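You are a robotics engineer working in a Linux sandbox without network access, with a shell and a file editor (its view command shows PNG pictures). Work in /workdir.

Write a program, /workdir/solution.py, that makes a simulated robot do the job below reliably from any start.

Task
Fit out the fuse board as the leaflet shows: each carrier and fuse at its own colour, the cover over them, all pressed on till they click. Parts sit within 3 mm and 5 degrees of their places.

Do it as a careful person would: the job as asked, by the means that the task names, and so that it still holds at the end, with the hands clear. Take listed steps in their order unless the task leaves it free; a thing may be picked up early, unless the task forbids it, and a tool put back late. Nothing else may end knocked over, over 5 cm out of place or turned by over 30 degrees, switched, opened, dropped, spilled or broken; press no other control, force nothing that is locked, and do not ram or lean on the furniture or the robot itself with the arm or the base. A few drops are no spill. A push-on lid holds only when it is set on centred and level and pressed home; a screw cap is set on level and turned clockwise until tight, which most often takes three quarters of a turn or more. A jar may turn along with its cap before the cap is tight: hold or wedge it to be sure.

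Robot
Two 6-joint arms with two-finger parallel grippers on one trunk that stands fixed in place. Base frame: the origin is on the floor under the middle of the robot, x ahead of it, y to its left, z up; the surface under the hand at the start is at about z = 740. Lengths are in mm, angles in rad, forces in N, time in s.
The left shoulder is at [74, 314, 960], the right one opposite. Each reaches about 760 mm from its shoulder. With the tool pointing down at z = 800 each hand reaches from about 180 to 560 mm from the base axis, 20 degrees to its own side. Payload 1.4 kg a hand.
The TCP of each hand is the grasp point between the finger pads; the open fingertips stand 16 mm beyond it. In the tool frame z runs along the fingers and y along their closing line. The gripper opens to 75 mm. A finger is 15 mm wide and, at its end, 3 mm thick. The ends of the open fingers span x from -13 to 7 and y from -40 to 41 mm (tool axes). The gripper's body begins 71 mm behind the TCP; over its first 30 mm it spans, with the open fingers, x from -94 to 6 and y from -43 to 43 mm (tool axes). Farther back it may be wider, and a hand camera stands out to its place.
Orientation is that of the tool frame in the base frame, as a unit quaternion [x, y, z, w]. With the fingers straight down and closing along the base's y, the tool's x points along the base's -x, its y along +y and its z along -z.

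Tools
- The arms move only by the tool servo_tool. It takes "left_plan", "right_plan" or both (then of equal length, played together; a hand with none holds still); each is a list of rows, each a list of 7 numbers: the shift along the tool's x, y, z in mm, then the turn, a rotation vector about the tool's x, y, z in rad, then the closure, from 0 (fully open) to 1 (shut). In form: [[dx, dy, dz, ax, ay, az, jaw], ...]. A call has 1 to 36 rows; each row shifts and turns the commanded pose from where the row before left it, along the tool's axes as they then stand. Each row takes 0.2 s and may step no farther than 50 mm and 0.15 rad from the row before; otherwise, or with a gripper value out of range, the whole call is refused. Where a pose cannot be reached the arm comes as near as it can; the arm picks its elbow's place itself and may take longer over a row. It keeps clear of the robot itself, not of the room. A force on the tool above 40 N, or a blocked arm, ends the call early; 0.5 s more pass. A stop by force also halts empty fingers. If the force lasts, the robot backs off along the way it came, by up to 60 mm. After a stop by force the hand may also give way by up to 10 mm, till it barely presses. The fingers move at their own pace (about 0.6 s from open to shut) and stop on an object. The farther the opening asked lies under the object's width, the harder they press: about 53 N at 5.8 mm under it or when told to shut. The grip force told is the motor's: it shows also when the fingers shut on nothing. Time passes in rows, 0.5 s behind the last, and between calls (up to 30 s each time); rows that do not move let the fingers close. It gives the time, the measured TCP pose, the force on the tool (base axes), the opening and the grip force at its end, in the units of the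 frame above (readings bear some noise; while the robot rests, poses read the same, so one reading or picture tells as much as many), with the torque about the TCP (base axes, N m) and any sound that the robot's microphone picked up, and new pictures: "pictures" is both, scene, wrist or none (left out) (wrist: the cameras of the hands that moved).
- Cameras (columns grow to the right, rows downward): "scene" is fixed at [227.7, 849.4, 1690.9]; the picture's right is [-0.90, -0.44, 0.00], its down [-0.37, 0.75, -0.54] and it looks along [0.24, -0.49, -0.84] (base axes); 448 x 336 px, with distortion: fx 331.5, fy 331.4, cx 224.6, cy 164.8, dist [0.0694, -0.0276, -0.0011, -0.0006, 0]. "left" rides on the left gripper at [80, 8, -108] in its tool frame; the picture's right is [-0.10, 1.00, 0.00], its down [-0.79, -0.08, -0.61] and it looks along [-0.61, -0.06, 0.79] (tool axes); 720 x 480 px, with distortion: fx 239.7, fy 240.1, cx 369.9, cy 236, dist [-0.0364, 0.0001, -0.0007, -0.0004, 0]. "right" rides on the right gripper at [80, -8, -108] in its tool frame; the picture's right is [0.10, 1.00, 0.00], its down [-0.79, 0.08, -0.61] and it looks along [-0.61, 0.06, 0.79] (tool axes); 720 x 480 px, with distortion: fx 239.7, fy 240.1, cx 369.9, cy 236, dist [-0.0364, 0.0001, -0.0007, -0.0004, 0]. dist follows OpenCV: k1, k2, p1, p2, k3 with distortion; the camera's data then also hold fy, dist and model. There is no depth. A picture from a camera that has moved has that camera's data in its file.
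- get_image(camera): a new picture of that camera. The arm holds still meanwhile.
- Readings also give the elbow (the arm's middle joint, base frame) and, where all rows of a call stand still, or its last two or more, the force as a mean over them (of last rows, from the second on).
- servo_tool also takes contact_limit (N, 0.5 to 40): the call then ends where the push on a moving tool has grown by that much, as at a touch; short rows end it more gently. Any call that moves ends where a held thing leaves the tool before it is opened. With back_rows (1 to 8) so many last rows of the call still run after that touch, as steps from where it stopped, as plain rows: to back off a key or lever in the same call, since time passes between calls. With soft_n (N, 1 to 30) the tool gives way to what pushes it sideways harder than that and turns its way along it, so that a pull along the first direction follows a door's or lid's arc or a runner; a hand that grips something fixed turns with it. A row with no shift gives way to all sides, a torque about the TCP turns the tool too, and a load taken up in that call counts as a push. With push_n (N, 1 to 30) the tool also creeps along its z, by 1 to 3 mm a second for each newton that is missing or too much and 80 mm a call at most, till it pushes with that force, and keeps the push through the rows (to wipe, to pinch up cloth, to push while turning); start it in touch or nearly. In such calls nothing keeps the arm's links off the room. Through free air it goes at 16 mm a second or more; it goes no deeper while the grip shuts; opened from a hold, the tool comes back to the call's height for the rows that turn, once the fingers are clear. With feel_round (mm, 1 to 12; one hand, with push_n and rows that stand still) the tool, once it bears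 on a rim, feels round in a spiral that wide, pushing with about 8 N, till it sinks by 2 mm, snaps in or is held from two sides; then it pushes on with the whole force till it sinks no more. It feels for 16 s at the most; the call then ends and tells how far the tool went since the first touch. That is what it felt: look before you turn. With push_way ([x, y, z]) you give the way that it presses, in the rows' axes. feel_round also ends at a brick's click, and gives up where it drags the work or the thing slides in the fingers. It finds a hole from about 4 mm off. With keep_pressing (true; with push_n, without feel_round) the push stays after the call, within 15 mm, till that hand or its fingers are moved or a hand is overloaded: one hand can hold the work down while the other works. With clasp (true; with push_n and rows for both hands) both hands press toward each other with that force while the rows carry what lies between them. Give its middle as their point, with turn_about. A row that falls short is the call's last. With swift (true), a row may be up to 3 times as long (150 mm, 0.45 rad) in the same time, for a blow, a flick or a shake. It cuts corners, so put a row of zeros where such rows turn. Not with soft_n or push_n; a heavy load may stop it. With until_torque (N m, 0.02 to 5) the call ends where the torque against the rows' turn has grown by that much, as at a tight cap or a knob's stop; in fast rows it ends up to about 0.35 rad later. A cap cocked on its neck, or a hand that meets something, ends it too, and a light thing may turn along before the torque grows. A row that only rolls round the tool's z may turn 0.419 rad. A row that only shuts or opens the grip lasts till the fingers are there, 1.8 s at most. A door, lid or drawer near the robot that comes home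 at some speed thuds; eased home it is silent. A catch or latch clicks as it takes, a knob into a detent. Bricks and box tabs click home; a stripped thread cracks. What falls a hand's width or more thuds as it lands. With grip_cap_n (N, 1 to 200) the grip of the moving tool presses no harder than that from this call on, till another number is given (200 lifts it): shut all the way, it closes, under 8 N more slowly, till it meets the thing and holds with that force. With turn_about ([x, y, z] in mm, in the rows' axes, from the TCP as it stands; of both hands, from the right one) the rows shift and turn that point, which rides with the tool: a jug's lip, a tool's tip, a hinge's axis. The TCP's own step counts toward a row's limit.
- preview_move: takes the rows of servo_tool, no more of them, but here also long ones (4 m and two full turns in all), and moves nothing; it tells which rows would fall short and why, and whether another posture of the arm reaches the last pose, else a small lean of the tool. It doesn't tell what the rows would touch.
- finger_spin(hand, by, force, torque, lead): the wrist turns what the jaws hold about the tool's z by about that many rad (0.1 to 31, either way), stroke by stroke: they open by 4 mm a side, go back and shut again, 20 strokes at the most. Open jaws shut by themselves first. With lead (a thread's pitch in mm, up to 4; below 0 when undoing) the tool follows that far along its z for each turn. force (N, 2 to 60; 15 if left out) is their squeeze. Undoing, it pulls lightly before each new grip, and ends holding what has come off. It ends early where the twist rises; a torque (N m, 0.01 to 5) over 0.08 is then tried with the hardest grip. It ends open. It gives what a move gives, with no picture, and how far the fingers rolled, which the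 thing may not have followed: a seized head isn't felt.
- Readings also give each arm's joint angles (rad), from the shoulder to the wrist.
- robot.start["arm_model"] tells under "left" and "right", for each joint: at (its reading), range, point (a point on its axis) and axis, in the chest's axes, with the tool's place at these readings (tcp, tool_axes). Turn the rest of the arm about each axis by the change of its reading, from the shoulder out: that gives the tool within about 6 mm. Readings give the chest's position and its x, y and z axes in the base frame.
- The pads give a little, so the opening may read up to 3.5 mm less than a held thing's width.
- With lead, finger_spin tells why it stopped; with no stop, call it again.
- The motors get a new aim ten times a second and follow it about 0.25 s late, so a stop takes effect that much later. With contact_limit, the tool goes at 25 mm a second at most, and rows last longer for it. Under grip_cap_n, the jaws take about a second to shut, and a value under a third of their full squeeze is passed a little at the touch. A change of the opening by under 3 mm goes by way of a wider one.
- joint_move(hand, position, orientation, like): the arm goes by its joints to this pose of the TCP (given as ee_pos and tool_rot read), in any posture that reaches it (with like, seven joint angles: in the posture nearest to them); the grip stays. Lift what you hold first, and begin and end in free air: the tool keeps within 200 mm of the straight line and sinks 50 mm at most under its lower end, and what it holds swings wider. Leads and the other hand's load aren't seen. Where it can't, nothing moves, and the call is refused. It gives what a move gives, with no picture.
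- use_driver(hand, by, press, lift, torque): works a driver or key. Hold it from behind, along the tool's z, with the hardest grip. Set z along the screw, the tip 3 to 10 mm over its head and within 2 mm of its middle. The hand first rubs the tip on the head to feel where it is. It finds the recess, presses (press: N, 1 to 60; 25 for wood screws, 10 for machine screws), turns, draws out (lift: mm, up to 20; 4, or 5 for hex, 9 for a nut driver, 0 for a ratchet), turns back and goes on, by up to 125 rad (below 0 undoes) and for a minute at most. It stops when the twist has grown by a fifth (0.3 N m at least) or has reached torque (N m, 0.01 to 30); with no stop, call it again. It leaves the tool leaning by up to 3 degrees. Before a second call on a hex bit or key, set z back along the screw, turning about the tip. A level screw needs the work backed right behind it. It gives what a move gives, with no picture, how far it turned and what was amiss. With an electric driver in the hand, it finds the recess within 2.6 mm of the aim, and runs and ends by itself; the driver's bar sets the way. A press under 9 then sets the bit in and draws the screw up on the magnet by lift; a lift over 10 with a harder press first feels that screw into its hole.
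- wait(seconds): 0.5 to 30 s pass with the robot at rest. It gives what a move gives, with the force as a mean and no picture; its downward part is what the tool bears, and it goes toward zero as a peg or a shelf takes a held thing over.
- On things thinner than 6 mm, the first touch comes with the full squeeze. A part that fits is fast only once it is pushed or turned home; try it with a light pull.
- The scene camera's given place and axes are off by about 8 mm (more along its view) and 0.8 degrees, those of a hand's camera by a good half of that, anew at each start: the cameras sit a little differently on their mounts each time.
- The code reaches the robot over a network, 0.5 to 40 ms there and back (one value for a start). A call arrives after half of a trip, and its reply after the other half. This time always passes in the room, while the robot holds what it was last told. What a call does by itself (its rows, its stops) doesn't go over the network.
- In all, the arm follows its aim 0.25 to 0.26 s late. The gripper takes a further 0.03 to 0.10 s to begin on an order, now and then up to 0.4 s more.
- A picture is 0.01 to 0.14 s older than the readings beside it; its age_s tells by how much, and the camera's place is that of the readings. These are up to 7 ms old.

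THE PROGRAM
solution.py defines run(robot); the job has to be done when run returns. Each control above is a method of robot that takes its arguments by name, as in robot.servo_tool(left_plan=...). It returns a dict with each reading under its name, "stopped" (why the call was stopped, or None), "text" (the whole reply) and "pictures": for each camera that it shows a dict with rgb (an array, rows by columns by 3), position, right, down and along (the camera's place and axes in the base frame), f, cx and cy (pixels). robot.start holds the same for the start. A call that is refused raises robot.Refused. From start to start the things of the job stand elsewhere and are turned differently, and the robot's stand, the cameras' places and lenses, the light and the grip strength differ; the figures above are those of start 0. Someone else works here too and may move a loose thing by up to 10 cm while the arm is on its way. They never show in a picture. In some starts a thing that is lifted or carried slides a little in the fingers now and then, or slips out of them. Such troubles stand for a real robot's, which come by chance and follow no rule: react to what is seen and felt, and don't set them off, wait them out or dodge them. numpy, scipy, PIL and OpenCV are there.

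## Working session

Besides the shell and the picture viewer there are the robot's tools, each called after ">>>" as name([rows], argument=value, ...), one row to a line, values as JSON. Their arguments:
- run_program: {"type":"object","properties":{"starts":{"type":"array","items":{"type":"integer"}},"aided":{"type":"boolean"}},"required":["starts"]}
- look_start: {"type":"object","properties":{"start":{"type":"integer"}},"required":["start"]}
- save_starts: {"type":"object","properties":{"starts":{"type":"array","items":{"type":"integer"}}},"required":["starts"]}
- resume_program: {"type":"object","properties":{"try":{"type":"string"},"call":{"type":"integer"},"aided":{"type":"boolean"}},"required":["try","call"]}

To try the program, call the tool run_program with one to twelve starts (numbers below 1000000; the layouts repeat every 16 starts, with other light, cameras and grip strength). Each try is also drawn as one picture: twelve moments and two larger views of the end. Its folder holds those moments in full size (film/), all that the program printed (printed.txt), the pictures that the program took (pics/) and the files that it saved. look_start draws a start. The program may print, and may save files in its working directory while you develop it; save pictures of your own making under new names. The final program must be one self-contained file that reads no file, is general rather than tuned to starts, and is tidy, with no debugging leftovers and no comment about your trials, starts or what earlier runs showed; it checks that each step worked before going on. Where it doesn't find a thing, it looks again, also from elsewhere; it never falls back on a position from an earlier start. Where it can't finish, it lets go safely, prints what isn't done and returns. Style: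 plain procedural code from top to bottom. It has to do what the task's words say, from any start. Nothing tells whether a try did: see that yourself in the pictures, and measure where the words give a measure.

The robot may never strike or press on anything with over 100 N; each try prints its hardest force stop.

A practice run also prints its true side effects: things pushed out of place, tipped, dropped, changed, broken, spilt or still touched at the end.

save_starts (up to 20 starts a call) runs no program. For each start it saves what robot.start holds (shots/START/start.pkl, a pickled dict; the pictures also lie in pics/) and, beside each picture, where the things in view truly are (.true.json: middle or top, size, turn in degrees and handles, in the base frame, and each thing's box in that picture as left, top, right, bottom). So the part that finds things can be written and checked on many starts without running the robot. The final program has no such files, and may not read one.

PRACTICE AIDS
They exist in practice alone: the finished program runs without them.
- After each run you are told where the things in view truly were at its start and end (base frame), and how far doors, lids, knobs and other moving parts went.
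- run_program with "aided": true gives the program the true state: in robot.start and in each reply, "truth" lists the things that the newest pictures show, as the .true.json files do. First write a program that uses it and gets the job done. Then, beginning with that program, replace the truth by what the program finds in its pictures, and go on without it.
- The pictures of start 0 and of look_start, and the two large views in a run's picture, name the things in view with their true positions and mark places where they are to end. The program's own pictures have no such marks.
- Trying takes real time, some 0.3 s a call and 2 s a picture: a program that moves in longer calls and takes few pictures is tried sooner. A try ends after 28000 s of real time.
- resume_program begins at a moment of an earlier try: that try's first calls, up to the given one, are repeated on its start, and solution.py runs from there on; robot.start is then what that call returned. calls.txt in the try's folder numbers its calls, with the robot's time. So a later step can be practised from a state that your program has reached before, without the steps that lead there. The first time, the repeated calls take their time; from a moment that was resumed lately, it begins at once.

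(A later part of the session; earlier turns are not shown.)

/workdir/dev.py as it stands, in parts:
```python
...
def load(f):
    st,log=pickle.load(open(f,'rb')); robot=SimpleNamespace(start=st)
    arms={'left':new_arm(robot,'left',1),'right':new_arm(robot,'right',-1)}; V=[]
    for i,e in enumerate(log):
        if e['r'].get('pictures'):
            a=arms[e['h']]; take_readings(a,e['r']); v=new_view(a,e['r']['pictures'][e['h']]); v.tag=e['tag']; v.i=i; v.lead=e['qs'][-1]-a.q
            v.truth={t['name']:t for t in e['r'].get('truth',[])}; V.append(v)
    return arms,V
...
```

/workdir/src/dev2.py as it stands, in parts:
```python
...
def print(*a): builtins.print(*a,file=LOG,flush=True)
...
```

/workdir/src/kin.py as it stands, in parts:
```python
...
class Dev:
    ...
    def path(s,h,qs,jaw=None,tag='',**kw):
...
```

```bash
cd /workdir && sed -n 1368,1819p solution.py
```

```text
def lowering(arm, depth):
    """The turn of the shoulder alone that lowers the fingers so far."""
    return np.eye(6)[1] * depth / -jacobian(arm, arm.q, apply(tool_at(arm, arm.q), [PAD])[0])[2, 1]


def hovering(arm, T, height):
    """The pose from which the shoulder alone lowers the tool to T."""
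    return tool_at(arm, reachable(arm, T) - lowering(arm, height))


def touch_down(arm, T):
    """Lower the hand by the shoulder alone, softly, till it rests on something at about the height of T."""
    step = lowering(arm, apply(tool_at(arm, arm.q) - T, [PAD])[0, 2] + 7)
    play(arm, [arm.q + lead(arm, arm.q, step) + share * step for share in (0, 0.25, 0.5, 0.75, 1, 1)])


def holding(arm):
    return arm.load is not None and arm.gap > max(arm.width - 4, 1)


def set_gap(arm, gap):
    play(arm, [arm.aim] * 5, gap=gap)


def rise(arm, height):
    """Draw the hand up and out; the shoulder alone makes up for the height that cannot be gained in a straight line."""
    start = tool_at(arm, arm.q)
    goal = backed(start, height, arm.jaw == 1)
    if slack(joints_for(arm, goal)) > -0.02:
        glide(arm, goal, 5)
    missing = height - (tool_at(arm, arm.q) - start)[2, 3]
    if missing > max(0.3 * height, 8):
        follow(arm, eased_path(arm, np.array([arm.q, arm.q - lowering(arm, missing)])))


def texture(view):
    """The fine changes of colour in a picture, whatever the light."""
    tone = np.diff(np.log(view.rgb + 30), axis=2)
    return cv2.GaussianBlur(tone, (0, 0), 0.8) - cv2.GaussianBlur(tone, (0, 0), 3)


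def skin(view, part, T):
    """Points on those faces of a part that the view shows and that do not mirror their surroundings."""
    if part.kind == "fuse":
        return apply(T, grid((-19, 19), (-2.5, 2.6), 6.3, 0.5).reshape(-1, 3))
    cube = np.random.default_rng(0).normal(size=(1500, 3))
    cube /= abs(cube).max(1, keepdims=True)
    boxes = part_boxes(part, T)
    points = np.vstack([apply(middle, cube[:int(25 * half.sum())] * (half + 0.01)) for middle, half in boxes])
    return points[in_sight(view, points, boxes)]


def fit_grip(arm, view):
    """Find by its outline how far along the load the fingers have closed, and keep the picture."""
    part = arm.load
    along = np.r_[unit(np.cross(tool_at(arm, arm.q)[2, :3], Y)), 0, 0, 0]
    axes = np.kron(np.eye(2), arm.grip[:3, :3])
    spread = axes.T @ (doubt((0.05, 0.5, 0.05), (0.003, 0.001, 0.006)) + 3 * np.outer(along, along)) @ axes
    if part.kind == "cover":
        spread += doubt(1, (0.003, 0.003, 0.02))
    fit = fit_part(view, part, tool_at(arm, arm.q) @ arm.grip, spread, 4)
    arm.grip_view = view
    if fit.share > 0.3:
        arm.grip = inverse(tool_at(arm, arm.q)) @ fit.pose
    return fit.share


def follow_cover(arm, view):
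    """Follow by its knob how the cover slides down between the fingers, and by its outline how it swings and turns."""
    tool = tool_at(arm, arm.q)
    slides = np.arange(-6, 19)
    grips = pose(np.outer(slides, unit(tool[2, :3] * [-1, 0, -1]))) @ arm.grip
    matches = likeness(view, KNOB, tool @ grips)
    if matches.max() > max(*matches[slides == 0] + 0.06, 0.5):
        arm.grip = grips[matches.argmax()]
        if slides[matches.argmax()] > 8:
            raise Trouble("it has slid nearly out of the fingers")
    axes = np.kron(np.eye(2), arm.grip[:3, :3])
    swing = np.r_[np.cross(Y, arm.grip[:3, 3] - PAD), Y] @ axes
    loose = np.outer(swing, swing) * 0.03 ** 2 + doubt(0, (0, 0, 0.02)) + axes.T @ doubt((1, 0.2, 1), 0.002) @ axes
    kept = best = fit_part(view, arm.load, tool @ arm.grip, doubt(0.02, 0.0005), 1)
    for swung, turned in itertools.product((0, -0.06, 0.06, -0.13, 0.13), (0, -0.05, 0.05)):
        if best.share < 0.9:
            start = tool @ pose(PAD, Y * swung) @ pose(-PAD) @ arm.grip @ pose(turn=Z * turned)
            best = max(best, fit_part(view, arm.load, start, loose, 4), key=lambda fit: fit.share)
    if best.share > kept.share + 0.06:
        arm.grip = inverse(tool) @ best.pose


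def check_grip(arm, view):
    """Follow a load that slides down or turns between the fingers, by comparing it with the kept picture."""
    if not holding(arm):
        raise Trouble("it slipped out of the fingers")
    if arm.load.kind == "cover":
        return follow_cover(arm, view)
    kept, tool = arm.grip_view, tool_at(arm, arm.grip_view.q)
    slides = grid((-2, 13), (-4, 4.1), 0, 0.5).reshape(-1, 3)
    steady, down = length(slides).argmin(), unit(tool_at(arm, arm.q)[2, :3] * [-1, 0, -1])
    moves = pose(PAD + slides[:, :1] * down, slides[:, 1:2] * Y / 20) @ pose(-PAD)
    pixels = project(kept, apply(tool @ moves @ inverse(tool), skin(kept, arm.load, tool @ arm.grip)))
    now, before = sample(texture(view), pixels), sample(texture(kept), pixels[steady])
    matches = unit((now - now.mean(1, keepdims=True)).reshape(len(moves), -1)) @ unit((before - before.mean(0)).ravel())
    best = (matches - 0.13 * slides.any(1) - 0.02 * abs(slides[:, 1])).argmax()
    if matches[best] < 0.55:
        # The light has changed too much for a comparison, so the outline decides.
        stayed, slid = (fit_part(view, arm.load, tool_at(arm, arm.q) @ move @ arm.grip, doubt(0.3, 0.003), 2).share
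                        for move in moves[[steady, best]])
        if max(stayed, slid, matches[best]) < 0.33:
            raise Trouble("it has shifted between the fingers")
        arm.grip, arm.grip_view = moves[best if slid > stayed + 0.1 else steady] @ arm.grip, view
    elif best != steady:
        arm.grip, arm.grip_view = moves[best] @ arm.grip, view


def hover_over(world, part, step):
    """Bring the hand over a part and look at it. False if the grasp then proves out of reach."""
    arm = step.arm
    over = joints_for(arm, backed(part.pose @ step.grasp, LIFT))
    travel(world, arm, np.clip(over, LOWEST, HIGHEST), opening_for(step.width))
    view = look(arm)
    if max(track(view, part, 6, 14), track(view, part, 4)) < 0.25:
        raise Trouble("it is no longer where it was")
    return slack(joints_for(arm, part.pose @ step.grasp)) > -0.015


def line_up(part, step):
    """Lower the hand to just over its grasp, checking by eye till it is there."""
    arm = step.arm
    above = inverse(part.pose) @ backed(part.pose @ step.grasp, 22 if part.kind == "cover" else 15)
    glide(arm, part.pose @ above)
    for reach, scope in ((5, 7), (4, 0), (4, 0)):
        if track(look(arm), part, reach, scope) < 0.05:
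            raise Trouble("it is no longer where it was")
        if settle(arm, part.pose @ above, PAD, 1.5, rounds=1):
            break
        settle(arm, part.pose @ above, PAD, 1.0)


def draw_in(world, arm):
    """Draw a load that is pinched far out toward the shoulder, just clear of the table, as far as the way is free."""
    now = raised(tool_at(arm, arm.q), 5)
    inward = (arm.base - now)[:3, 3] * [1, 1, 0]
    way = pose(np.outer(np.arange(10, min(length(inward) - 580, 110), 10), unit(inward))) @ now
    balls = np.vstack([HAND, finger_balls(arm.gap), part_balls(arm.load, arm.grip)])
    steps = np.cumprod(room(way, balls, obstacles(world), floor=-50) > 10).sum()
    if steps:
        glide(arm, way[steps - 1], 5)


def pick_up(world, part, step):
    """Grasp a part and lift it."""
    arm, goal, square = step.arm, part.pose @ step.grasp, step.kind != "pinch"
    if part.kind == "fuse":
        glide(arm, hovering(arm, goal, 4), 4)
        touch_down(arm, goal)
        goal = raised(goal, apply(tool_at(arm, arm.q) - goal, [PAD])[0, 2])
    else:
        glide(arm, goal, 4)
        settle(arm, goal, PAD, 1.3, height=0.9, rounds=4)
    before = tool_at(arm, arm.q)
    miss = as_vector(inverse(goal) @ before)
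    set_gap(arm, 0)
    ridden_up = apply(tool_at(arm, arm.q) - before, [PAD])[0, 2]
    if arm.gap < 1.2 or square and (ridden_up > 3.5 or not -4 < arm.gap - step.width < 2.5):
        raise Trouble("the fingers did not close on it squarely")
    arm.load, arm.width, arm.grip = part, arm.gap, inverse(step.hold @ pose(miss[:3] * [1, 0, 1], miss[3:] * Y))
    share = fit_grip(arm, look(arm))
    if not square:
        draw_in(world, arm)
    rise(arm, LIFT)
    if not holding(arm):
        raise Trouble("it slipped out of the fingers")
    if square:
        view = look(arm)
        check_grip(arm, view)
        if share < 0.6 and max(share, fit_grip(arm, view)) < 0.3:
            raise Trouble("it sits askew between the fingers")


def let_go(arm):
    """Open the fingers and take the hand up and away."""
    if arm.load:
        arm.load.pose, arm.load = tool_at(arm, arm.q) @ arm.grip, None
    play(arm, [arm.q] * 2)
    for gap in (arm.gap + 4, opening_for(arm.gap)):
        set_gap(arm, gap)
    rise(arm, LIFT)


def set_down(world, arm, spot):
    """Stand the load on the table: feel for its height, and straighten the load before letting go."""
    goal = spot @ inverse(arm.grip)
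    travel(world, arm, reachable(arm, raised(goal, LIFT)))
    glide(arm, hovering(arm, goal, 7))
    touch_down(arm, goal)
    goal[:3, 3] += apply(tool_at(arm, arm.q) - goal, [foot(arm)])[0]
    if arm.load.kind == "carrier" and spot[2, 2] > 0.99:
        glide(arm, raised(goal, 0.5))
        settle(arm, goal, foot(arm), 1.0, span=100, height=1, rounds=4)
        push(arm, foot(arm), 1.5)
    let_go(arm)


def reachable(arm, T):
    q = joints_for(arm, T)
    if slack(q) < -0.03:
        raise Trouble("a pose is out of reach")
    return q


def sight_board(world, arm):
    """Where the board is for the hand, from a picture that also shows the load."""
    view = look(arm)
    check_grip(arm, view)
    boxes = seated_boxes(world) + part_boxes(arm.load, tool_at(arm, arm.q) @ arm.grip)[arm.load.kind == "cover":]
    fits = []
    for shift in sorted(grid((-10, 11), (-10, 11), 0, 5).reshape(-1, 3), key=length):
        if all(fit.share < 0.9 - 0.02 * length(shift) for fit in fits):
            fits.append(fit_board(view, pose(shift) @ world.board, doubt(4, 0.012), (10, 6, 4, 3, 2),
                                  [(T, half + 1) for T, half in boxes]))
    fit = max(fits, key=lambda fit: fit.share - 0.03 * (fit is not fits[0]))
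    if fit.hits < 30 or fit.share < 0.55:
        raise Trouble("the board is no longer where it was")
    return fit.pose


def land(world, arm, landing):
    """Bring the load to just over a pose on the board, checking by eye till it is there, and lower it."""
    span, height = max(arm.load.half[0], 35), 5
    for _ in range(5):
        goal = sight_board(world, arm) @ landing @ inverse(arm.grip)
        if settle(arm, hovering(arm, goal, height), foot(arm), 0.9, span, rounds=1):
            break
        arrived = settle(arm, hovering(arm, goal, height), foot(arm), 0.7, span, rounds=5)
        above = apply(tool_at(arm, arm.q) - goal, [foot(arm)])[0, 2]
        if not arrived and above > height + 4:
            # It rests on something on its way down, and has to be lined up above that.
            height = min(above + 5, 25)
            glide(arm, hovering(arm, goal, height), 4)
    touch_down(arm, goal)


def foot(arm):
    """The middle of the load's underside, in the tool's frame."""
    return apply(arm.grip, [FOOT[arm.load.kind] * Z])[0]


def offset_from(world, arm, place):
    """How far the load's foot is seen to be from where it is at a pose on the board."""
    wanted = sight_board(world, arm) @ place @ inverse(arm.grip)
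    return (apply(tool_at(arm, arm.q), [foot(arm)]) - apply(wanted, [foot(arm)]))[0]


def press_home(world, arm, seat):
    """Press the load till it clicks. If a carrier is nearly home but does not, take hold of it higher up."""
    clicks = arm.clicks
    for attempt in range(2):
        for force in (19, 27):
            if arm.clicks == clicks:
                raised_side = np.clip(slopes(arm) * 500, -20, 20) * [1, 0.4] * (arm.load.kind == "carrier")
                push(arm, foot(arm) + arm.grip[:3, :2] @ raised_side, force)
        if arm.clicks > clicks or attempt or arm.load.kind != "carrier" or offset_from(world, arm, seat)[2] > 6:
            return
        held = tool_at(arm, arm.q) @ arm.grip
        set_gap(arm, arm.width + 7)
        higher = np.clip(6 - apply(inverse(arm.grip), [PAD])[0, 2], 1.5, 8)
        settle(arm, raised(held @ inverse(arm.grip), higher), PAD, 1.0, height=1, rounds=4)
        set_gap(arm, 0)
        arm.grip[::2, 3] = (inverse(tool_at(arm, arm.q)) @ held)[::2, 3]
        fit_grip(arm, look(arm))


def depth_error(arm, sunk):
    """How much nearer to the camera a load is than was thought, if it seems to have sunk so far into what it rests on."""
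    sight = unit(arm.mount[:3, 3] - arm.grip[:3, 3])
    steepness = tool_at(arm, arm.q)[2, :3] @ sight
    return sight * np.clip(sunk * steepness / (steepness ** 2 + 0.03), -10, 10) * (arm.load.kind != "cover")


def place_error(arm):
    """How much farther along the pads a load sits than was thought, now that it stands out against the white block."""
    view, tool, steps = look(arm), tool_at(arm, arm.q), np.arange(-10, 11)
    shifts = np.outer(steps, unit(np.cross(tool[2, :3], Y)))
    matches = likeness(view, arm.load, tool @ pose(shifts) @ arm.grip)
    return shifts[matches.argmax()] * (matches.max() > matches[abs(steps) < 2].max() + 0.025)


def learn_from_miss(arm, sunk):
    """Correct the grip after a landing that failed. False if there is nothing to learn."""
    if arm.load.kind == "fuse" and abs(slopes(arm)[0]) > 0.03:
        # The raised end has come down on the carrier's end stop.
        error = arm.grip[:3, 0] * 1.3 * np.sign(slopes(arm)[0])
    elif 0.7 < abs(sunk) < 10:
        error = depth_error(arm, sunk)
    else:
        error = place_error(arm) if arm.load.kind == "carrier" else np.zeros(3)
    arm.grip[:3, 3] += error
    return error.any()


def slopes(arm):
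    """How steeply the load rises along and across."""
    return (tool_at(arm, arm.q) @ arm.grip)[2, :2]


def try_seat(world, arm, seat, shift):
    """Land the load so far beside its seat, and press it on if it has gone in.

    Gives how much lower than foreseen it came to rest, whether it landed where it was meant to and whether it went in.
    """
    part, clicks = arm.load, arm.clicks
    landing = pose(shift + Z * STAGES[part.kind][-1]) @ seat
    land(world, arm, landing)
    if part.kind != "fuse":
        push(arm, foot(arm), 7)
    if arm.clicks > clicks:
        return 0, True, True
    miss = offset_from(world, arm, landing)
    sunk, centred = -miss[2], length((miss + tool_at(arm, arm.q)[:3, :3] @ depth_error(arm, -miss[2]))[:2]) < 1.1
    if part.kind == "carrier":
        entered = sunk > 3.5
        if not entered:
            push(arm, foot(arm), 17)
            entered = arm.clicks == clicks and offset_from(world, arm, landing)[2] < miss[2] - 1.8
    elif part.kind == "fuse":
        entered = sunk > 3.5 or centred and abs(sunk) < 1.8
    else:
        entered = sunk - abs(slopes(arm)) @ part.half[:2] > 2 or centred and abs(sunk) < 1.8
    if entered:
        press_home(world, arm, seat)
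    return sunk, centred, entered


def seat_load(world, arm, seat):
    """Line the load up over its seat and press it on till it clicks, seeking about where it will not go in."""
    part, clicks = arm.load, arm.clicks
    first, *stages, touch = STAGES[part.kind]
    travel(world, arm, reachable(arm, raised(world.board @ seat @ inverse(arm.grip), first)))
    across = unit((seat @ inverse(arm.grip))[:3, 1] * [1, 1, 0])
    shifts = itertools.cycle(SEARCH[part.kind] @ np.array([np.cross(across, Z), across]))
    shift, jams = next(shifts), 0
    for _ in range(8):
        for height in stages:
            glide(arm, raised(sight_board(world, arm) @ seat @ inverse(arm.grip), height), 4)
        sunk, centred, entered = try_seat(world, arm, seat, shift)
        if arm.clicks > clicks:
            part.seated = True
            let_go(arm)
            return move_board(world, world.board)
        # A load that twice seems to go in but does not click has only been misjudged in its height.
        jams += entered
        if not learn_from_miss(arm, 0 if entered and jams % 2 else sunk) and centred:
            shift = next(shifts)
        stages = stages[-1:]
        rise(arm, seat[2, 3] + touch + 14 - (tool_at(arm, arm.q) @ arm.grip)[2, 3])
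    raise Trouble("it did not click home")


# ---------------------------------------------------------------- the job

def put_aside(world, arm):
    """Set the load down as nearly upright as may be on the easiest free spot of the table, or else where it was."""
    held = tool_at(arm, arm.q) @ arm.grip
    slants = np.outer(np.linspace(0, 1, 5), as_vector(inverse(levelled(held, 0)) @ held)[3:])[:, None]
    drops = np.array([0, 12, 30]).reshape(-1, 1, 1)
    spots, costs = free_spots(world, arm.load, arm.load.rests[:1])
    spots = raised(spots @ pose(turn=slants), drops)
    costs = costs + drops / 3 + 4 * length(slants) + length(spots[..., :3, 3] - held[:3, 3]) / 500
    costs += abs(length(spots[..., :2, 3] - arm.base[:2, 3]) - 430) / 150
    costs += strain(arm, spots @ inverse(arm.grip), obstacles(world), np.full(costs.shape, arm.width - 6), slanted=True)
    set_down(world, arm, spots.reshape(-1, 4, 4)[costs.argmin()] if np.isfinite(costs).any() else arm.load.pose)


def clear_hands(world):
    """After trouble: bring both hands up and empty."""
    for arm in world.arms:
        if holding(arm):
            rise(arm, max(STAGES[arm.load.kind][0] + 10, LIFT))
            put_aside(world, arm)
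        elif not arm.parked:
            let_go(arm)


def reach_for(world, part, planner):
    """Plan what to do with a part and line the hand up for it."""
    inspect(world, part)
    for _ in range(3):
        step = planner(world, part)
        part.tried.append(step.hold)
        if hover_over(world, part, step):
            line_up(part, step)
            return step
    raise Trouble("it is out of reach")


def bring_to_seat(world, part):
    """Bring one part to its seat, looking afresh whenever something goes wrong."""
    misses = 0
    for _ in range(10):
        try:
            if world.troubled:
                clear_hands(world)
                survey(world)
            world.troubled = False
            misses += 1
            step = reach_for(world, part, plan_step if misses % 3 else plan_pinch)
            pick_up(world, part, step)
            misses = 0
            if step.kind == "seat":
                seat_load(world, step.arm, step.target)
            elif step.kind == "relay":
                set_down(world, step.arm, step.target)
            else:
                put_aside(world, step.arm)
            part.tried.pop()
        except (Trouble, ValueError) as trouble:
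            print(f"{part.name}: {trouble}; looking again")
            world.troubled = True
        if part.seated:
            return


def fit_out(world, kind):
    """Seat all parts of one kind, the farthest seats first; one that will not go on is tried again after the rest."""
    parts = sorted((part for part in world.parts if part.kind == kind),
                   key=lambda part: -min(length((world.board @ part.seat - arm.base)[:3, 3]) for arm in world.arms))
    for part in parts * 3:
        if not part.seated:
            bring_to_seat(world, part)
    if not all(part.seated for part in parts):
        raise Trouble(f"a {kind} could not be seated")


def run(robot):
    world = SimpleNamespace(arms=[new_arm(robot, "left", 1), new_arm(robot, "right", -1)],
                            parts=[*map(new_carrier, range(4)), *map(new_fuse, range(4)), new_cover()],
                            board=None, leaflet=[], holders=[], surveys=0, troubled=False)
    try:
        get_bearings(world)
        for kind in ("carrier", "fuse", "cover"):
            fit_out(world, kind)
    except (Trouble, ValueError, robot.Refused) as trouble:
        print(f"Giving up: {trouble}. Not seated:", ", ".join(part.name for part in world.parts if not part.seated))
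    for _ in range(3):
        try:
            clear_hands(world)
            for arm in world.arms:
                park(world, arm)
            return
        except (Trouble, ValueError, robot.Refused) as trouble:
            print(f"While taking the hands away: {trouble}")
```

```bash
cd /workdir && head -c 1200 runs/068_start228/calls.txt; echo; cat t99.py; cat replay.py
```

```text
1 3.6 s servo_tool
2 9.7 s servo_tool
3 11.9 s servo_tool
4 12.6 s servo_tool
5 16.0 s servo_tool
6 16.7 s servo_tool
7 19.7 s servo_tool
8 20.4 s servo_tool
9 23.4 s servo_tool
10 24.1 s servo_tool
11 29.7 s servo_tool
12 31.9 s servo_tool
13 32.6 s servo_tool
14 35.5 s servo_tool
15 36.3 s servo_tool
16 39.3 s servo_tool
17 40.0 s servo_tool
18 47.6 s servo_tool
19 48.4 s servo_tool
20 53.2 s servo_tool
21 53.9 s servo_tool
22 59.0 s servo_tool
23 59.7 s servo_tool
24 64.5 s servo_tool
25 65.2 s servo_tool
26 73.2 s servo_tool
27 77.8 s servo_tool
28 78.5 s servo_tool
29 83.2 s servo_tool
30 83.9 s servo_tool
31 88.7 s servo_tool
32 89.4 s servo_tool
33 94.2 s servo_tool
34 95.0 s servo_tool
35 114.6 s servo_tool
36 115.3 s servo_tool
37 121.9 s servo_tool
38 122.7 s servo_tool
39 129.9 s servo_tool
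40 130.7 s servo_tool
41 133.4 s servo_tool
42 134.2 s servo_tool
43 135.4 s servo_tool
44 136.1 s servo_tool
45 137.3 s servo_tool
46 138.5 s servo_tool
47 139.6 s servo_tool
48 140.4 s servo_tool
49 142.5 s servo_tool
50 144.3 s servo_tool
51 145.0 s servo_tool
52 148.6 s servo_tool
53 149.3 s servo_tool
54 153.2 s servo_tool
55 155.8 s servo_tool
56 157.5 s servo_tool
57 159.1 s se
import glob,cv2,sys,numpy as np,os
ims=[]
for arg in sys.argv[2:]:
    r,a,b=arg.split(':'); F={int(os.path.basename(f).split('_')[0]):f for f in glob.glob('runs/%s/pics/*.png'%r)}; K=[k for k in sorted(F) if k+1 not in F]
    for k in K[int(a):int(b)]:
        n=int(sys.argv[1]); im=cv2.resize(cv2.imread(F[k])[0:400,160:560],(n,n),interpolation=cv2.INTER_AREA); cv2.putText(im,r[-3:]+' '+os.path.basename(F[k])[:-7],(3,13),0,.4,(255,0,255),1); ims.append(im)
c=1400//n
while len(ims)%c: ims.append(ims[0]*0)
cv2.imwrite('v/a.png',np.vstack([np.hstack(ims[i:i+c]) for i in range(0,len(ims),c)]))
from dev import *
import json
def replay(run):
    "world and a view maker for a run of the final build"
    s=run.split('start')[1]; st=pickle.load(open('shots/%s/start.pkl'%s,'rb')); robot=SimpleNamespace(start=st)
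    w=SimpleNamespace(arms=[new_arm(robot,'left',1),new_arm(robot,'right',-1)],parts=[*map(new_carrier,range(4)),*map(new_fuse,range(4)),new_cover()],board=None,leaflet=[],holders=[])
    for a in w.arms: new_view(a,st['pictures'][a.name]); a.mount0=a.mount
    F={int(os.path.basename(f).split('_')[0]):f for f in glob.glob('runs/%s/pics/*.png'%run) if '/000' not in f}
    def view(k):
        f=F[k]; a=w.arms['right' in f]; p=json.load(open(f[:-3]+'json')); p['rgb']=cv2.imread(f)[...,::-1]
        C=pose(np.array(p['position'])-a.shoulder,Rotation.from_matrix(np.c_[p['right'],p['down'],p['along']]).as_rotvec())
        a.q=backward(C@inverse(a.mount0)); a.gap=75; v=new_view(a,p); v.k=k; return v
    K=[k for k in sorted(F) if k+1 not in F]
    views=[view(k) for k in K[:7]]
    for a in w.arms: calibrate_camera(a,[v for v in views if v.arm is a])
    S=list(board_sightings(views))
    for ks in (K[7:11],K[11:15],[]):
        calibrate(w,S); S+=board_sightings([view(k) for k in ks])
    for v in views: v.camera=tool_at(v.arm,v.q)@v.arm.mount
    w.table,w.leaflet=find_table(views),find_leaflet(w.arms,views); find_things(w,views)
    return w,view,K
```

```bash
cd /workdir && cat > t200.py <<'E'
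import glob,os,json,numpy as np
r='068_start228'
T={int(l.split()[0]):l.strip() for l in open('runs/%s/calls.txt'%r) if l.split()[0].isdigit()}
F={int(os.path.basename(f).split('_')[0]):f for f in glob.glob('runs/%s/pics/*.png'%r)}; K=[k for k in sorted(F) if k+1 not in F]
for i,k in enumerate(K):
    t=float(T[k].split()[1]) if k in T else 0
    if 1450<t<2050:
        p=json.load(open(F[k][:-3]+'json')); print(i,os.path.basename(F[k]),t,np.round(p['position']))
E
python3 t200.py
```

```text
183 679_left.png 1464.6 [489. 271. 923.]
184 686_left.png 1477.7 [489. 271. 923.]
185 693_left.png 1491.8 [489. 271. 924.]
186 701_left.png 1505.9 [487. 272. 915.]
187 709_right.png 1540.7 [ 284. -118.  954.]
188 712_right.png 1544.9 [ 370. -200.  954.]
189 714_right.png 1547.2 [ 298. -193.  896.]
190 716_right.png 1549.1 [ 298. -194.  862.]
191 720_right.png 1554.6 [ 296. -193.  847.]
192 723_right.png 1558.0 [ 294. -194.  894.]
193 733_right.png 1577.8 [315.  15. 944.]
194 735_right.png 1582.9 [416. -44. 949.]
195 738_left.png 1589.8 [316.  43. 908.]
196 740_left.png 1596.3 [316.  42. 873.]
197 744_left.png 1612.8 [316.  42. 857.]
198 747_left.png 1618.7 [317.  42. 907.]
199 749_left.png 1621.3 [430. 276. 944.]
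200 751_left.png 1625.6 [429. 279. 924.]
201 754_left.png 1630.1 [430. 278. 922.]
202 756_left.png 1633.6 [429. 277. 914.]
203 763_left.png 1651.8 [585.  61. 988.]
204 766_left.png 1660.9 [489. -66. 989.]
205 769_right.png 1666.9 [ 530. -147.  897.]
206 771_right.png 1670.6 [ 524. -146.  868.]
207 776_right.png 1701.9 [ 527. -146.  870.]
208 778_right.png 1704.7 [ 527. -148.  870.]
209 786_right.png 1722.9 [ 528. -148.  851.]
210 789_right.png 1729.5 [ 528. -148.  898.]
211 799_right.png 1772.7 [ 289.  -23. 1021.]
212 801_right.png 1779.2 [ 389.  -82. 1024.]
213 805_left.png 1785.2 [374.  86. 961.]
214 807_left.png 1793.4 [370.  89. 934.]
215 810_left.png 1798.2 [370.  88. 912.]
216 812_left.png 1801.9 [372.  88. 962.]
217 821_left.png 1821.5 [ 107.  406. 1146.]
218 823_left.png 1843.6 [ 156.  361. 1146.]
219 825_left.png 1850.0 [ 177.  305. 1147.]
220 827_left.png 1852.3 [ 165.  250. 1145.]
221 830_right.png 1858.7 [ 174. -297. 1145.]
222 832_right.png 1865.2 [ 159. -242. 1146.]
223 834_right.png 1869.3 [ 119. -203. 1146.]
224 837_right.png 1873.8 [ 332. -385. 1023.]
225 839_right.png 1877.5 [ 313. -500. 1027.]
226 846_left.png 1893.4 [ 104.  441. 1145.]
227 848_left.png 1912.5 [ 176.  391. 1145.]
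228 850_left.png 1918.8 [ 206.  324. 1146.]
229 852_left.png 1921.4 [ 201.  251. 1146.]
230 856_right.png 1934.6 [ 198. -274. 1142.]
231 858_right.png 1938.7 [ 171. -210. 1144.]
232 860_right.png 1942.4 [ 116. -168. 1145.]
233 863_left.png 1946.9 [ 391.  132. 1060.]
234 865_left.png 1954.6 [ 432.  238. 1054.]
235 871_left.png 1982.5 [ 108.  373. 1144.]
236 873_left.png 1988.2 [ 140.  332. 1144.]
237 875_left.png 1994.8 [ 146.  291. 1144.]
238 877_left.png 1998.8 [ 131.  250. 1144.]
239 880_right.png 2009.3 [ 145. -315. 1146.]
240 883_right.png 2014.1 [ 143. -272. 1146.]
241 886_right.png 2020.8 [ 120. -236. 1145.]
242 888_right.png 2027.1 [ 316. -512. 1027.]
243 890_right.png 2030.0 [ 339. -398. 1023.]
```

```bash
cd /workdir && cat > t201.py <<'E'
import glob,cv2,sys,numpy as np,os
r='068_start228'; F={int(os.path.basename(f).split('_')[0]):f for f in glob.glob('runs/%s/pics/*.png'%r)}
ims=[]
for k in (763,769,786,789,799,801,805,807,810,812,821,823,825,827,830,832):
    im=cv2.resize(cv2.imread(F[k]),(360,240),interpolation=cv2.INTER_AREA); cv2.putText(im,os.path.basename(F[k])[:-4],(3,13),0,.5,(255,0,255),1); ims.append(im)
cv2.imwrite('v/a.png',np.vstack([np.hstack(ims[i:i+4]) for i in range(0,16,4)]))
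E
python3 t201.py; sed -n 800,825p runs/068_start228/calls.txt; ls shots | tr '\n' ' '; sed -n 500,720p solution.py
```

```text
800 1773.5 s servo_tool
801 1779.2 s servo_tool
802 1780.0 s servo_tool
803 1782.2 s servo_tool
804 1783.7 s servo_tool
805 1785.2 s servo_tool
806 1787.4 s servo_tool
807 1793.4 s servo_tool
808 1794.1 s servo_tool
809 1797.5 s servo_tool
810 1798.2 s servo_tool
811 1801.2 s servo_tool
812 1801.9 s servo_tool
813 1804.9 s servo_tool
814 1805.6 s servo_tool
815 1811.2 s servo_tool
816 1813.4 s servo_tool
817 1814.1 s servo_tool
818 1817.1 s servo_tool
819 1817.8 s servo_tool
820 1818.6 s servo_tool
821 1821.5 s servo_tool
822 1822.3 s servo_tool
823 1843.6 s servo_tool
824 1844.4 s servo_tool
825 1850.0 s servo_tool
0 1 10 1003 11 12 13 14 15 16 19 2 21 214 215 218 221 29 3 35 4 5 50005 6 7 8 9 # ---------------------------------------------------------------- the board

# The board's frame lies on the table under the middle of the four blocks, x from green to blue.
BLOCK_X = np.array([-81.0, -27.0, 27.0, 81.0])
BLOCK_TOP, PLATE_TOP, LABEL_Y = 36.7, 18.7, -58.25
MARKS = np.array([(x, 0, BLOCK_TOP) for x in BLOCK_X] + [(x, LABEL_Y, PLATE_TOP) for x in BLOCK_X])
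SQUARE = np.array([(-1, -1, 0), (1, -1, 0), (1, 1, 0), (-1, 1, 0)])


def rectangle(middle, half_x, half_y, spacing, facing=None):
    """Point, direction and both face normals along the rim of a solid's top or bottom face, or of a print."""
    corners = middle + SQUARE * [half_x, half_y, 0]
    return [(point, way, *((Z, -Z) if facing is None else (facing, np.cross(way, Z))))
            for point, way in zip(*along_lines(corners, np.roll(corners, -1, 0), spacing, 3))]


BOARD_EDGES = np.vstack([rectangle(mark, 17.1, 38.1, 8, Z) for mark in MARKS[:4]]
                        + [rectangle((x, 0, PLATE_TOP), 16.9, 37.9, 8, -Z) for x in BLOCK_X]
                        + [[(corner * [16.9, 37.9, 0] + (x, 0, z), Z, corner * X, corner * Y)
                            for x in BLOCK_X for z in (23, 27, 31) for corner in SQUARE]]
                        + [rectangle(mark, 12.8, 6.8, 8) for mark in MARKS[:4]]
                        + [rectangle(mark, 23.15, 10.65, 8) for mark in MARKS[4:]]
                        + [rectangle((0, -9.5, PLATE_TOP), 124.3, 65, 10, Z), rectangle((0, -9.5, 1.2), 124.3, 65, 20, -Z)])


def board_boxes(T):
    return ([box(T, (x - 18, -39, 0), (x + 18, 39, BLOCK_TOP - 0.2)) for x in BLOCK_X]
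            + [box(T, (-125, -75, 0), (125, 56, PLATE_TOP - 0.2))])


def fit_board(view, T, spread, reaches, boxes=()):
    """Edge fit of what the boxes do not hide of the board."""
    def outline(T):
        points, ways, *normals = BOARD_EDGES.swapaxes(0, 1)
        faces_seen = (((inverse(T) @ view.camera)[:3, 3] - points) * normals).sum(2) > 0
        just_outside = apply(T, points + sum(normals) * [1.4, 1.4, 0])
        keep = (faces_seen.sum(0) == 1) & in_sight(view, just_outside, [*board_boxes(T), *boxes])
        return points[keep], ways[keep]

    return fit_edges(view, T, spread, outline, reaches, faintest=4.0)


def colours_agree(view, T, boxes):
    """Whether most of the board's stripes and labels show their colours where they should."""
    marks = apply(T, MARKS + [0, 0, 0.3] + np.outer(np.arange(8) // 4, [0, -8.5, 0]))
    right = [has_tint(sample(view.rgb, project(view, marks[i]) + CORNERS[None, ::2, :2]), COLOURS[i % 4]).any()
             for i in np.flatnonzero(in_sight(view, marks, [*board_boxes(T), *boxes]))]
    return 2 * sum(right) >= len(right)


def search_board(view, boxes=()):
    """Find the board anywhere in a picture by its rows of coloured stripes and labels."""
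    middles = [patches(view, colour)[0] for colour in COLOURS]
    guesses = {}
    for first, second in itertools.combinations(range(8), 2):
        if first // 4 != second // 4 or not (len(middles[first % 4]) and len(middles[second % 4])):
            continue
        for a, b in itertools.product(*(on_level(view, middles[i % 4], MARKS[i, 2]) for i in (first, second))):
            scale = length(b - a) / length(MARKS[second] - MARKS[first])
            if 0.65 < scale < 1.5:
                T = pose(a, Z * np.arctan2(*(b - a)[1::-1]))
                expected = project(view, apply(T, (MARKS - MARKS[first]) * scale))
                pairs = tuple((i, j) for i in range(8) for j, miss in enumerate(length(middles[i % 4] - expected[i]))
                              if miss < 0.3 * length(expected[1] - expected[2]))
                guesses[pairs] = T @ pose(-MARKS[first])
    fits = []
    for pairs in sorted(guesses, key=lambda pairs: -len(dict(pairs)))[:12]:
        if len(dict(pairs)) < 3 or any(fit.share > 0.8 for fit in fits):
            break
        marks, pixels = MARKS[[i for i, _ in pairs]], [middles[i % 4][j] for i, j in pairs]

        def shifted(x):
            return view.camera @ pose(x[:3] * 60, x[3:] * 0.08) @ inverse(view.camera) @ guesses[pairs]

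        x = least_squares(lambda x: np.r_[(project(view, apply(shifted(x), marks)) - pixels).ravel(), x],
                          np.zeros(6), loss="soft_l1", max_nfev=25).x
        fit = fit_board(view, shifted(x), doubt(25, 0.1), (6, 4, 3, 2, 2), boxes)
        upright = fit.pose[2, 2] > 0.97 and abs(fit.pose[2, 3]) < 80
        if upright and fit.hits > 45 and fit.share > 0.66 and colours_agree(view, fit.pose, boxes):
            fits.append(fit)
    return max(fits, key=lambda fit: fit.hits, default=None)


def calibrate(world, views):
    """Fit both arms' base poses and joint zeros, and the board's pose, to sightings of the board."""
    spread = np.array([10, 4, 7, 0.006, 0.01, 0.008, 0.012, 0.02, 0.06, 0.03, 0.06, 0.003, 0.003, 0.003])
    sightings = []
    for arm in world.arms:
        own = [view for view in views if view.arm is arm]
        weights = []
        for view in own:
            T = inverse(view.board)
            lever = np.block([[T[:3, :3], np.cross(T[:3, 3], T[:3, :3].T).T], [np.zeros((3, 3)), T[:3, :3]]])
            play = lever * [0.7, 0.7, 0.7, 0.003, 0.003, 0.003]
            weights.append(np.linalg.inv(np.linalg.cholesky(view.spread + play @ play.T)))
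        sightings.append((np.reshape([view.q for view in own], (-1, 6)),
                          np.reshape([view.board for view in own], (-1, 4, 4)), np.reshape(weights, (-1, 6, 6))))

    def misses(x):
        world.board = pose([*x[:2] * 10, 0], Z * x[2] / 30)
        seeming = raised(world.board, 1.0)      # blur makes the board look a little larger, and so nearer
        result = [x[3:]]
        for arm, errors, (q, seen, weights) in zip(world.arms, x[3:].reshape(2, -1) * spread, sightings):
            arm.base = pose(arm.shoulder - TABLE_HEIGHT * Z + errors[:3], errors[3:6] - 0.018 * Y)
            arm.zero, arm.mount = np.r_[0, errors[6:11]], pose(turn=errors[11:]) @ arm.finger_mount
            miss = as_vector(inverse(tool_at(arm, q) @ arm.mount @ seen) @ seeming) if len(q) else q
            result.append(np.einsum("nij,nj->ni", weights, miss).ravel())
        return np.concatenate(result)

    nearest = min(views, key=lambda view: length(view.board[:3, 3]))
    T = nearest.camera @ nearest.board
    x = np.r_[T[:2, 3] / 10, np.arctan2(T[1, 0], T[0, 0]) * 30, np.zeros(2 * len(spread))]
    for loss in ("soft_l1", "cauchy"):
        x = least_squares(misses, x, loss=loss, f_scale=3, max_nfev=30).x
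    misses(x)


# ---------------------------------------------------------------- the parts

def new_part(kind, colour, body, metal=(), rests=(), seat=(0, 0, 0)):
    """A part's frame lies in the middle of its body, x along it and z up as it is to be seated.

    metal lists the corners of boxes that stand out from the body. Each rest is a way the part can
    lie on a level surface: its turn about x and about y, and the height of its middle.
    """
    hull = ConvexHull(body)
    bare_ends = (kind == "fuse") & (abs(hull.equations[:, 0]) > 0.9)
    return SimpleNamespace(kind=kind, colour=colour, name=kind if kind == "cover" else f"{colour} {kind}",
                           hull=hull, painted=~bare_ends, half=body.max(0), rests=rests,
                           metal=[box(np.eye(4), *np.sort(corners, 0)) for corners in metal],
                           seat=pose(seat, Z * np.pi / 2 * (kind != "cover")), pose=None, tumbled=False, seated=False,
                           overreach=itertools.cycle((5, 10, 0)), tried=[], sought=[])


def rings(*profile):
    angles = np.arange(20) * np.pi / 10
    return np.array([(radius * np.cos(a), radius * np.sin(a), height) for radius, height in profile for a in angles])


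def new_carrier(index):
    rounding = unit(CORNERS[1:] + 1) * 2.5
    body = (CORNERS[:, None] * ([31.5, 10.5, 4.5] + rounding)).reshape(-1, 3)
    pin = 16 + 3 * index
    one_end = np.array([[(17, -8, 7), (23, 8, 12)], [(17, 7.5, 10), (23, 10.3, 20)], [(17, -10.3, 10), (23, -7.5, 20)],
                        [(26.7, -5, 7), (28.5, 5, 17)], [(pin - 2, -2, -21), (pin + 2, 2, -7)]])
    rests = [(0, 0, 21), (np.pi / 2, 0, 13), (0.87, 0, 14), (np.pi, 0, 20), (0, 0, 7)]
    return new_part("carrier", COLOURS[index], body, [*one_end, *one_end * [-1, 1, 1]], rests,
                    (BLOCK_X[index], 0, BLOCK_TOP + 7))


def new_fuse(index):
    caps = [[(14.7 * side, -6.3, -6.3), (25.5 * side, 6.3, 6.3)] for side in (-1, 1)]
    return new_part("fuse", COLOURS[index], rings((6.5, -14.7), (6.5, 14.7))[:, ::-1], caps, [(0, 0, 7), (0, 0, 3)],
                    (BLOCK_X[index], 0, 64))


def new_cover():
    return new_part("cover", "brown", CORNERS * [102, 42, 30], [[(-12, -12, 30), (12, 12, 56)]], [(0, 0, 30)],
                    (0, 0, PLATE_TOP + 30))


KNOB = new_part("knob", "brown", rings((11.5, 30), (14, 42), (14, 53), (11, 56)))


def mark(part):
    """The middle of what is coloured on a part, in its frame."""
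    return 44.0 * Z * (part.kind == "cover")


def part_boxes(part, T):
    return [(T, part.half)] + [(T @ middle, half) for middle, half in part.metal]


def part_outline(part, eye):
    """Points and directions round what the eye, given in the part's frame, sees of its body."""
    hull = part.hull
    seen = part.painted & (hull.equations @ np.r_[eye, 1] > 0)
    face, corner = np.nonzero(seen[:, None] & ~seen[hull.neighbors])
    if not len(face):
        return np.zeros((2, 0, 3))
    start, end, inner = (hull.points[hull.simplices[face, (corner + i) % 3]] for i in (1, 2, 0))
    ways = unit(end - start) * np.sign((np.cross(end - start, inner - start) * (eye - start)).sum(1))[:, None]
    reached = np.r_[0, np.cumsum(length(end - start))]
    steps = np.linspace(0, reached[-1], 50 + int(reached[-1] / 6), endpoint=False)
    share, edge = np.modf(np.interp(steps, reached, range(len(reached))))
    edge = edge.astype(int)
    return start[edge] + share[:, None] * (end - start)[edge], ways[edge]


def fit_part(view, part, T, spread, reach):
    """Edge fit of a part that is at most so many mm from T."""
    # Seen nearly end on, a fuse mirrors the table and loses much of its colour.
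    faded = np.interp(abs(unit((inverse(T) @ view.camera)[:3, 3])[0]), (0.8, 0.88), (0, part.kind == "fuse"))

    def outline(T):
        eye = (inverse(T) @ view.camera)[:3, 3]
        points, ways = part_outline(part, eye)
        keep = in_sight(view, apply(T, points))
        if part.kind != "fuse":
            keep &= ~behind(points, eye, [(middle, half + 0.8) for middle, half in part.metal])
        return points[keep], ways[keep]

    def paint_begins(profiles):
        hue = np.cos(np.radians(TINTS[part.colour][0] - np.array([0, 120, 240])))
        richness = 100 * (profiles @ hue) / (profiles.mean(2) + 20)
        painted = np.pad(has_tint(profiles, part.colour, shade=True, faded=faded), ((0, 0), (5, 5)), "edge")
        change = np.gradient(richness, axis=1) + 30 * any_edge(np.log(profiles + 30))
        return change * cv2.blur(0.3 + (painted[:, 10:] & ~painted[:, :-10]), (5, 1))

    def faint_edge(profiles):
        change = np.gradient(profiles, axis=1)
        change = cv2.blur(change / np.sqrt(1 + length(change) / 2)[..., None], (1, 7))
        greening = cv2.blur(change @ [-1.0, 1.5, -0.5], (3, 1))
        return length(change) + 3 * greening * (part.kind == "cover")

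    if part.kind == "cover":
        knob = fit_part(view, KNOB, T, spread, reach)
        if knob.share > 0.4:
            T, spread = knob.pose, knob.spread + doubt(0.7, 0)
    pixels = reach * view.focal[0] / length(T[:3, 3] - view.camera[:3, 3])
    reaches = np.round(np.geomspace(max(pixels, 3), 3, 4))
```

View /workdir/v/a.png

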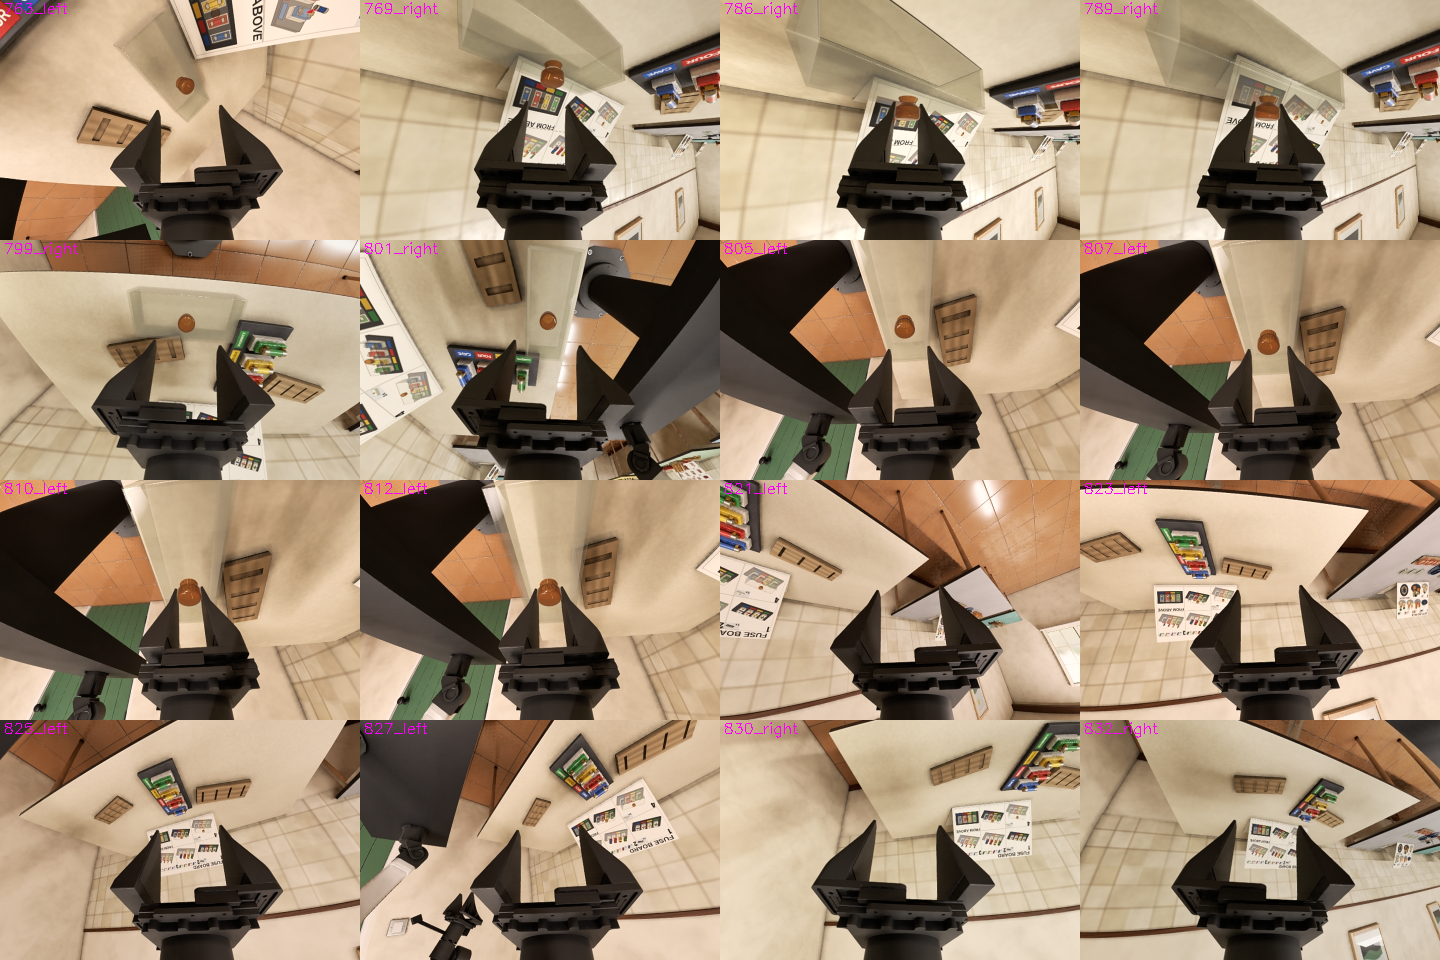

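>>> save_starts(starts=[223,224,225,226,228,229,230,231,234,235,237,243,216,217,220,222])

```text
shots/223: start.pkl, pics/000_scene.true.json, pics/000_right.true.json, pics/000_left.true.json
shots/224: start.pkl, pics/000_scene.true.json, pics/000_right.true.json, pics/000_left.true.json
shots/225: start.pkl, pics/000_scene.true.json, pics/000_right.true.json, pics/000_left.true.json
shots/226: start.pkl, pics/000_scene.true.json, pics/000_right.true.json, pics/000_left.true.json
shots/228: start.pkl, pics/000_scene.true.json, pics/000_right.true.json, pics/000_left.true.json
shots/229: start.pkl, pics/000_scene.true.json, pics/000_right.true.json, pics/000_left.true.json
shots/230: start.pkl, pics/000_scene.true.json, pics/000_right.true.json, pics/000_left.true.json
shots/231: start.pkl, pics/000_scene.true.json, pics/000_right.true.json, pics/000_left.true.json
shots/234: start.pkl, pics/000_scene.true.json, pics/000_right.true.json, pics/000_left.true.json
shots/235: start.pkl, pics/000_scene.true.json, pics/000_right.true.json, pics/000_left.true.json
shots/237: start.pkl, pics/000_scene.true.json, pics/000_right.true.json, pics/000_left.true.json
shots/243: start.pkl, pics/000_scene.true.json, pics/000_right.true.json, pics/000_left.true.json
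shots/216: start.pkl, pics/000_scene.true.json, pics/000_right.true.json, pics/000_left.true.json
shots/217: start.pkl, pics/000_scene.true.json, pics/000_right.true.json, pics/000_left.true.json
shots/220: start.pkl, pics/000_scene.true.json, pics/000_right.true.json, pics/000_left.true.json
shots/222: start.pkl, pics/000_scene.true.json, pics/000_right.true.json, pics/000_left.true.json
```

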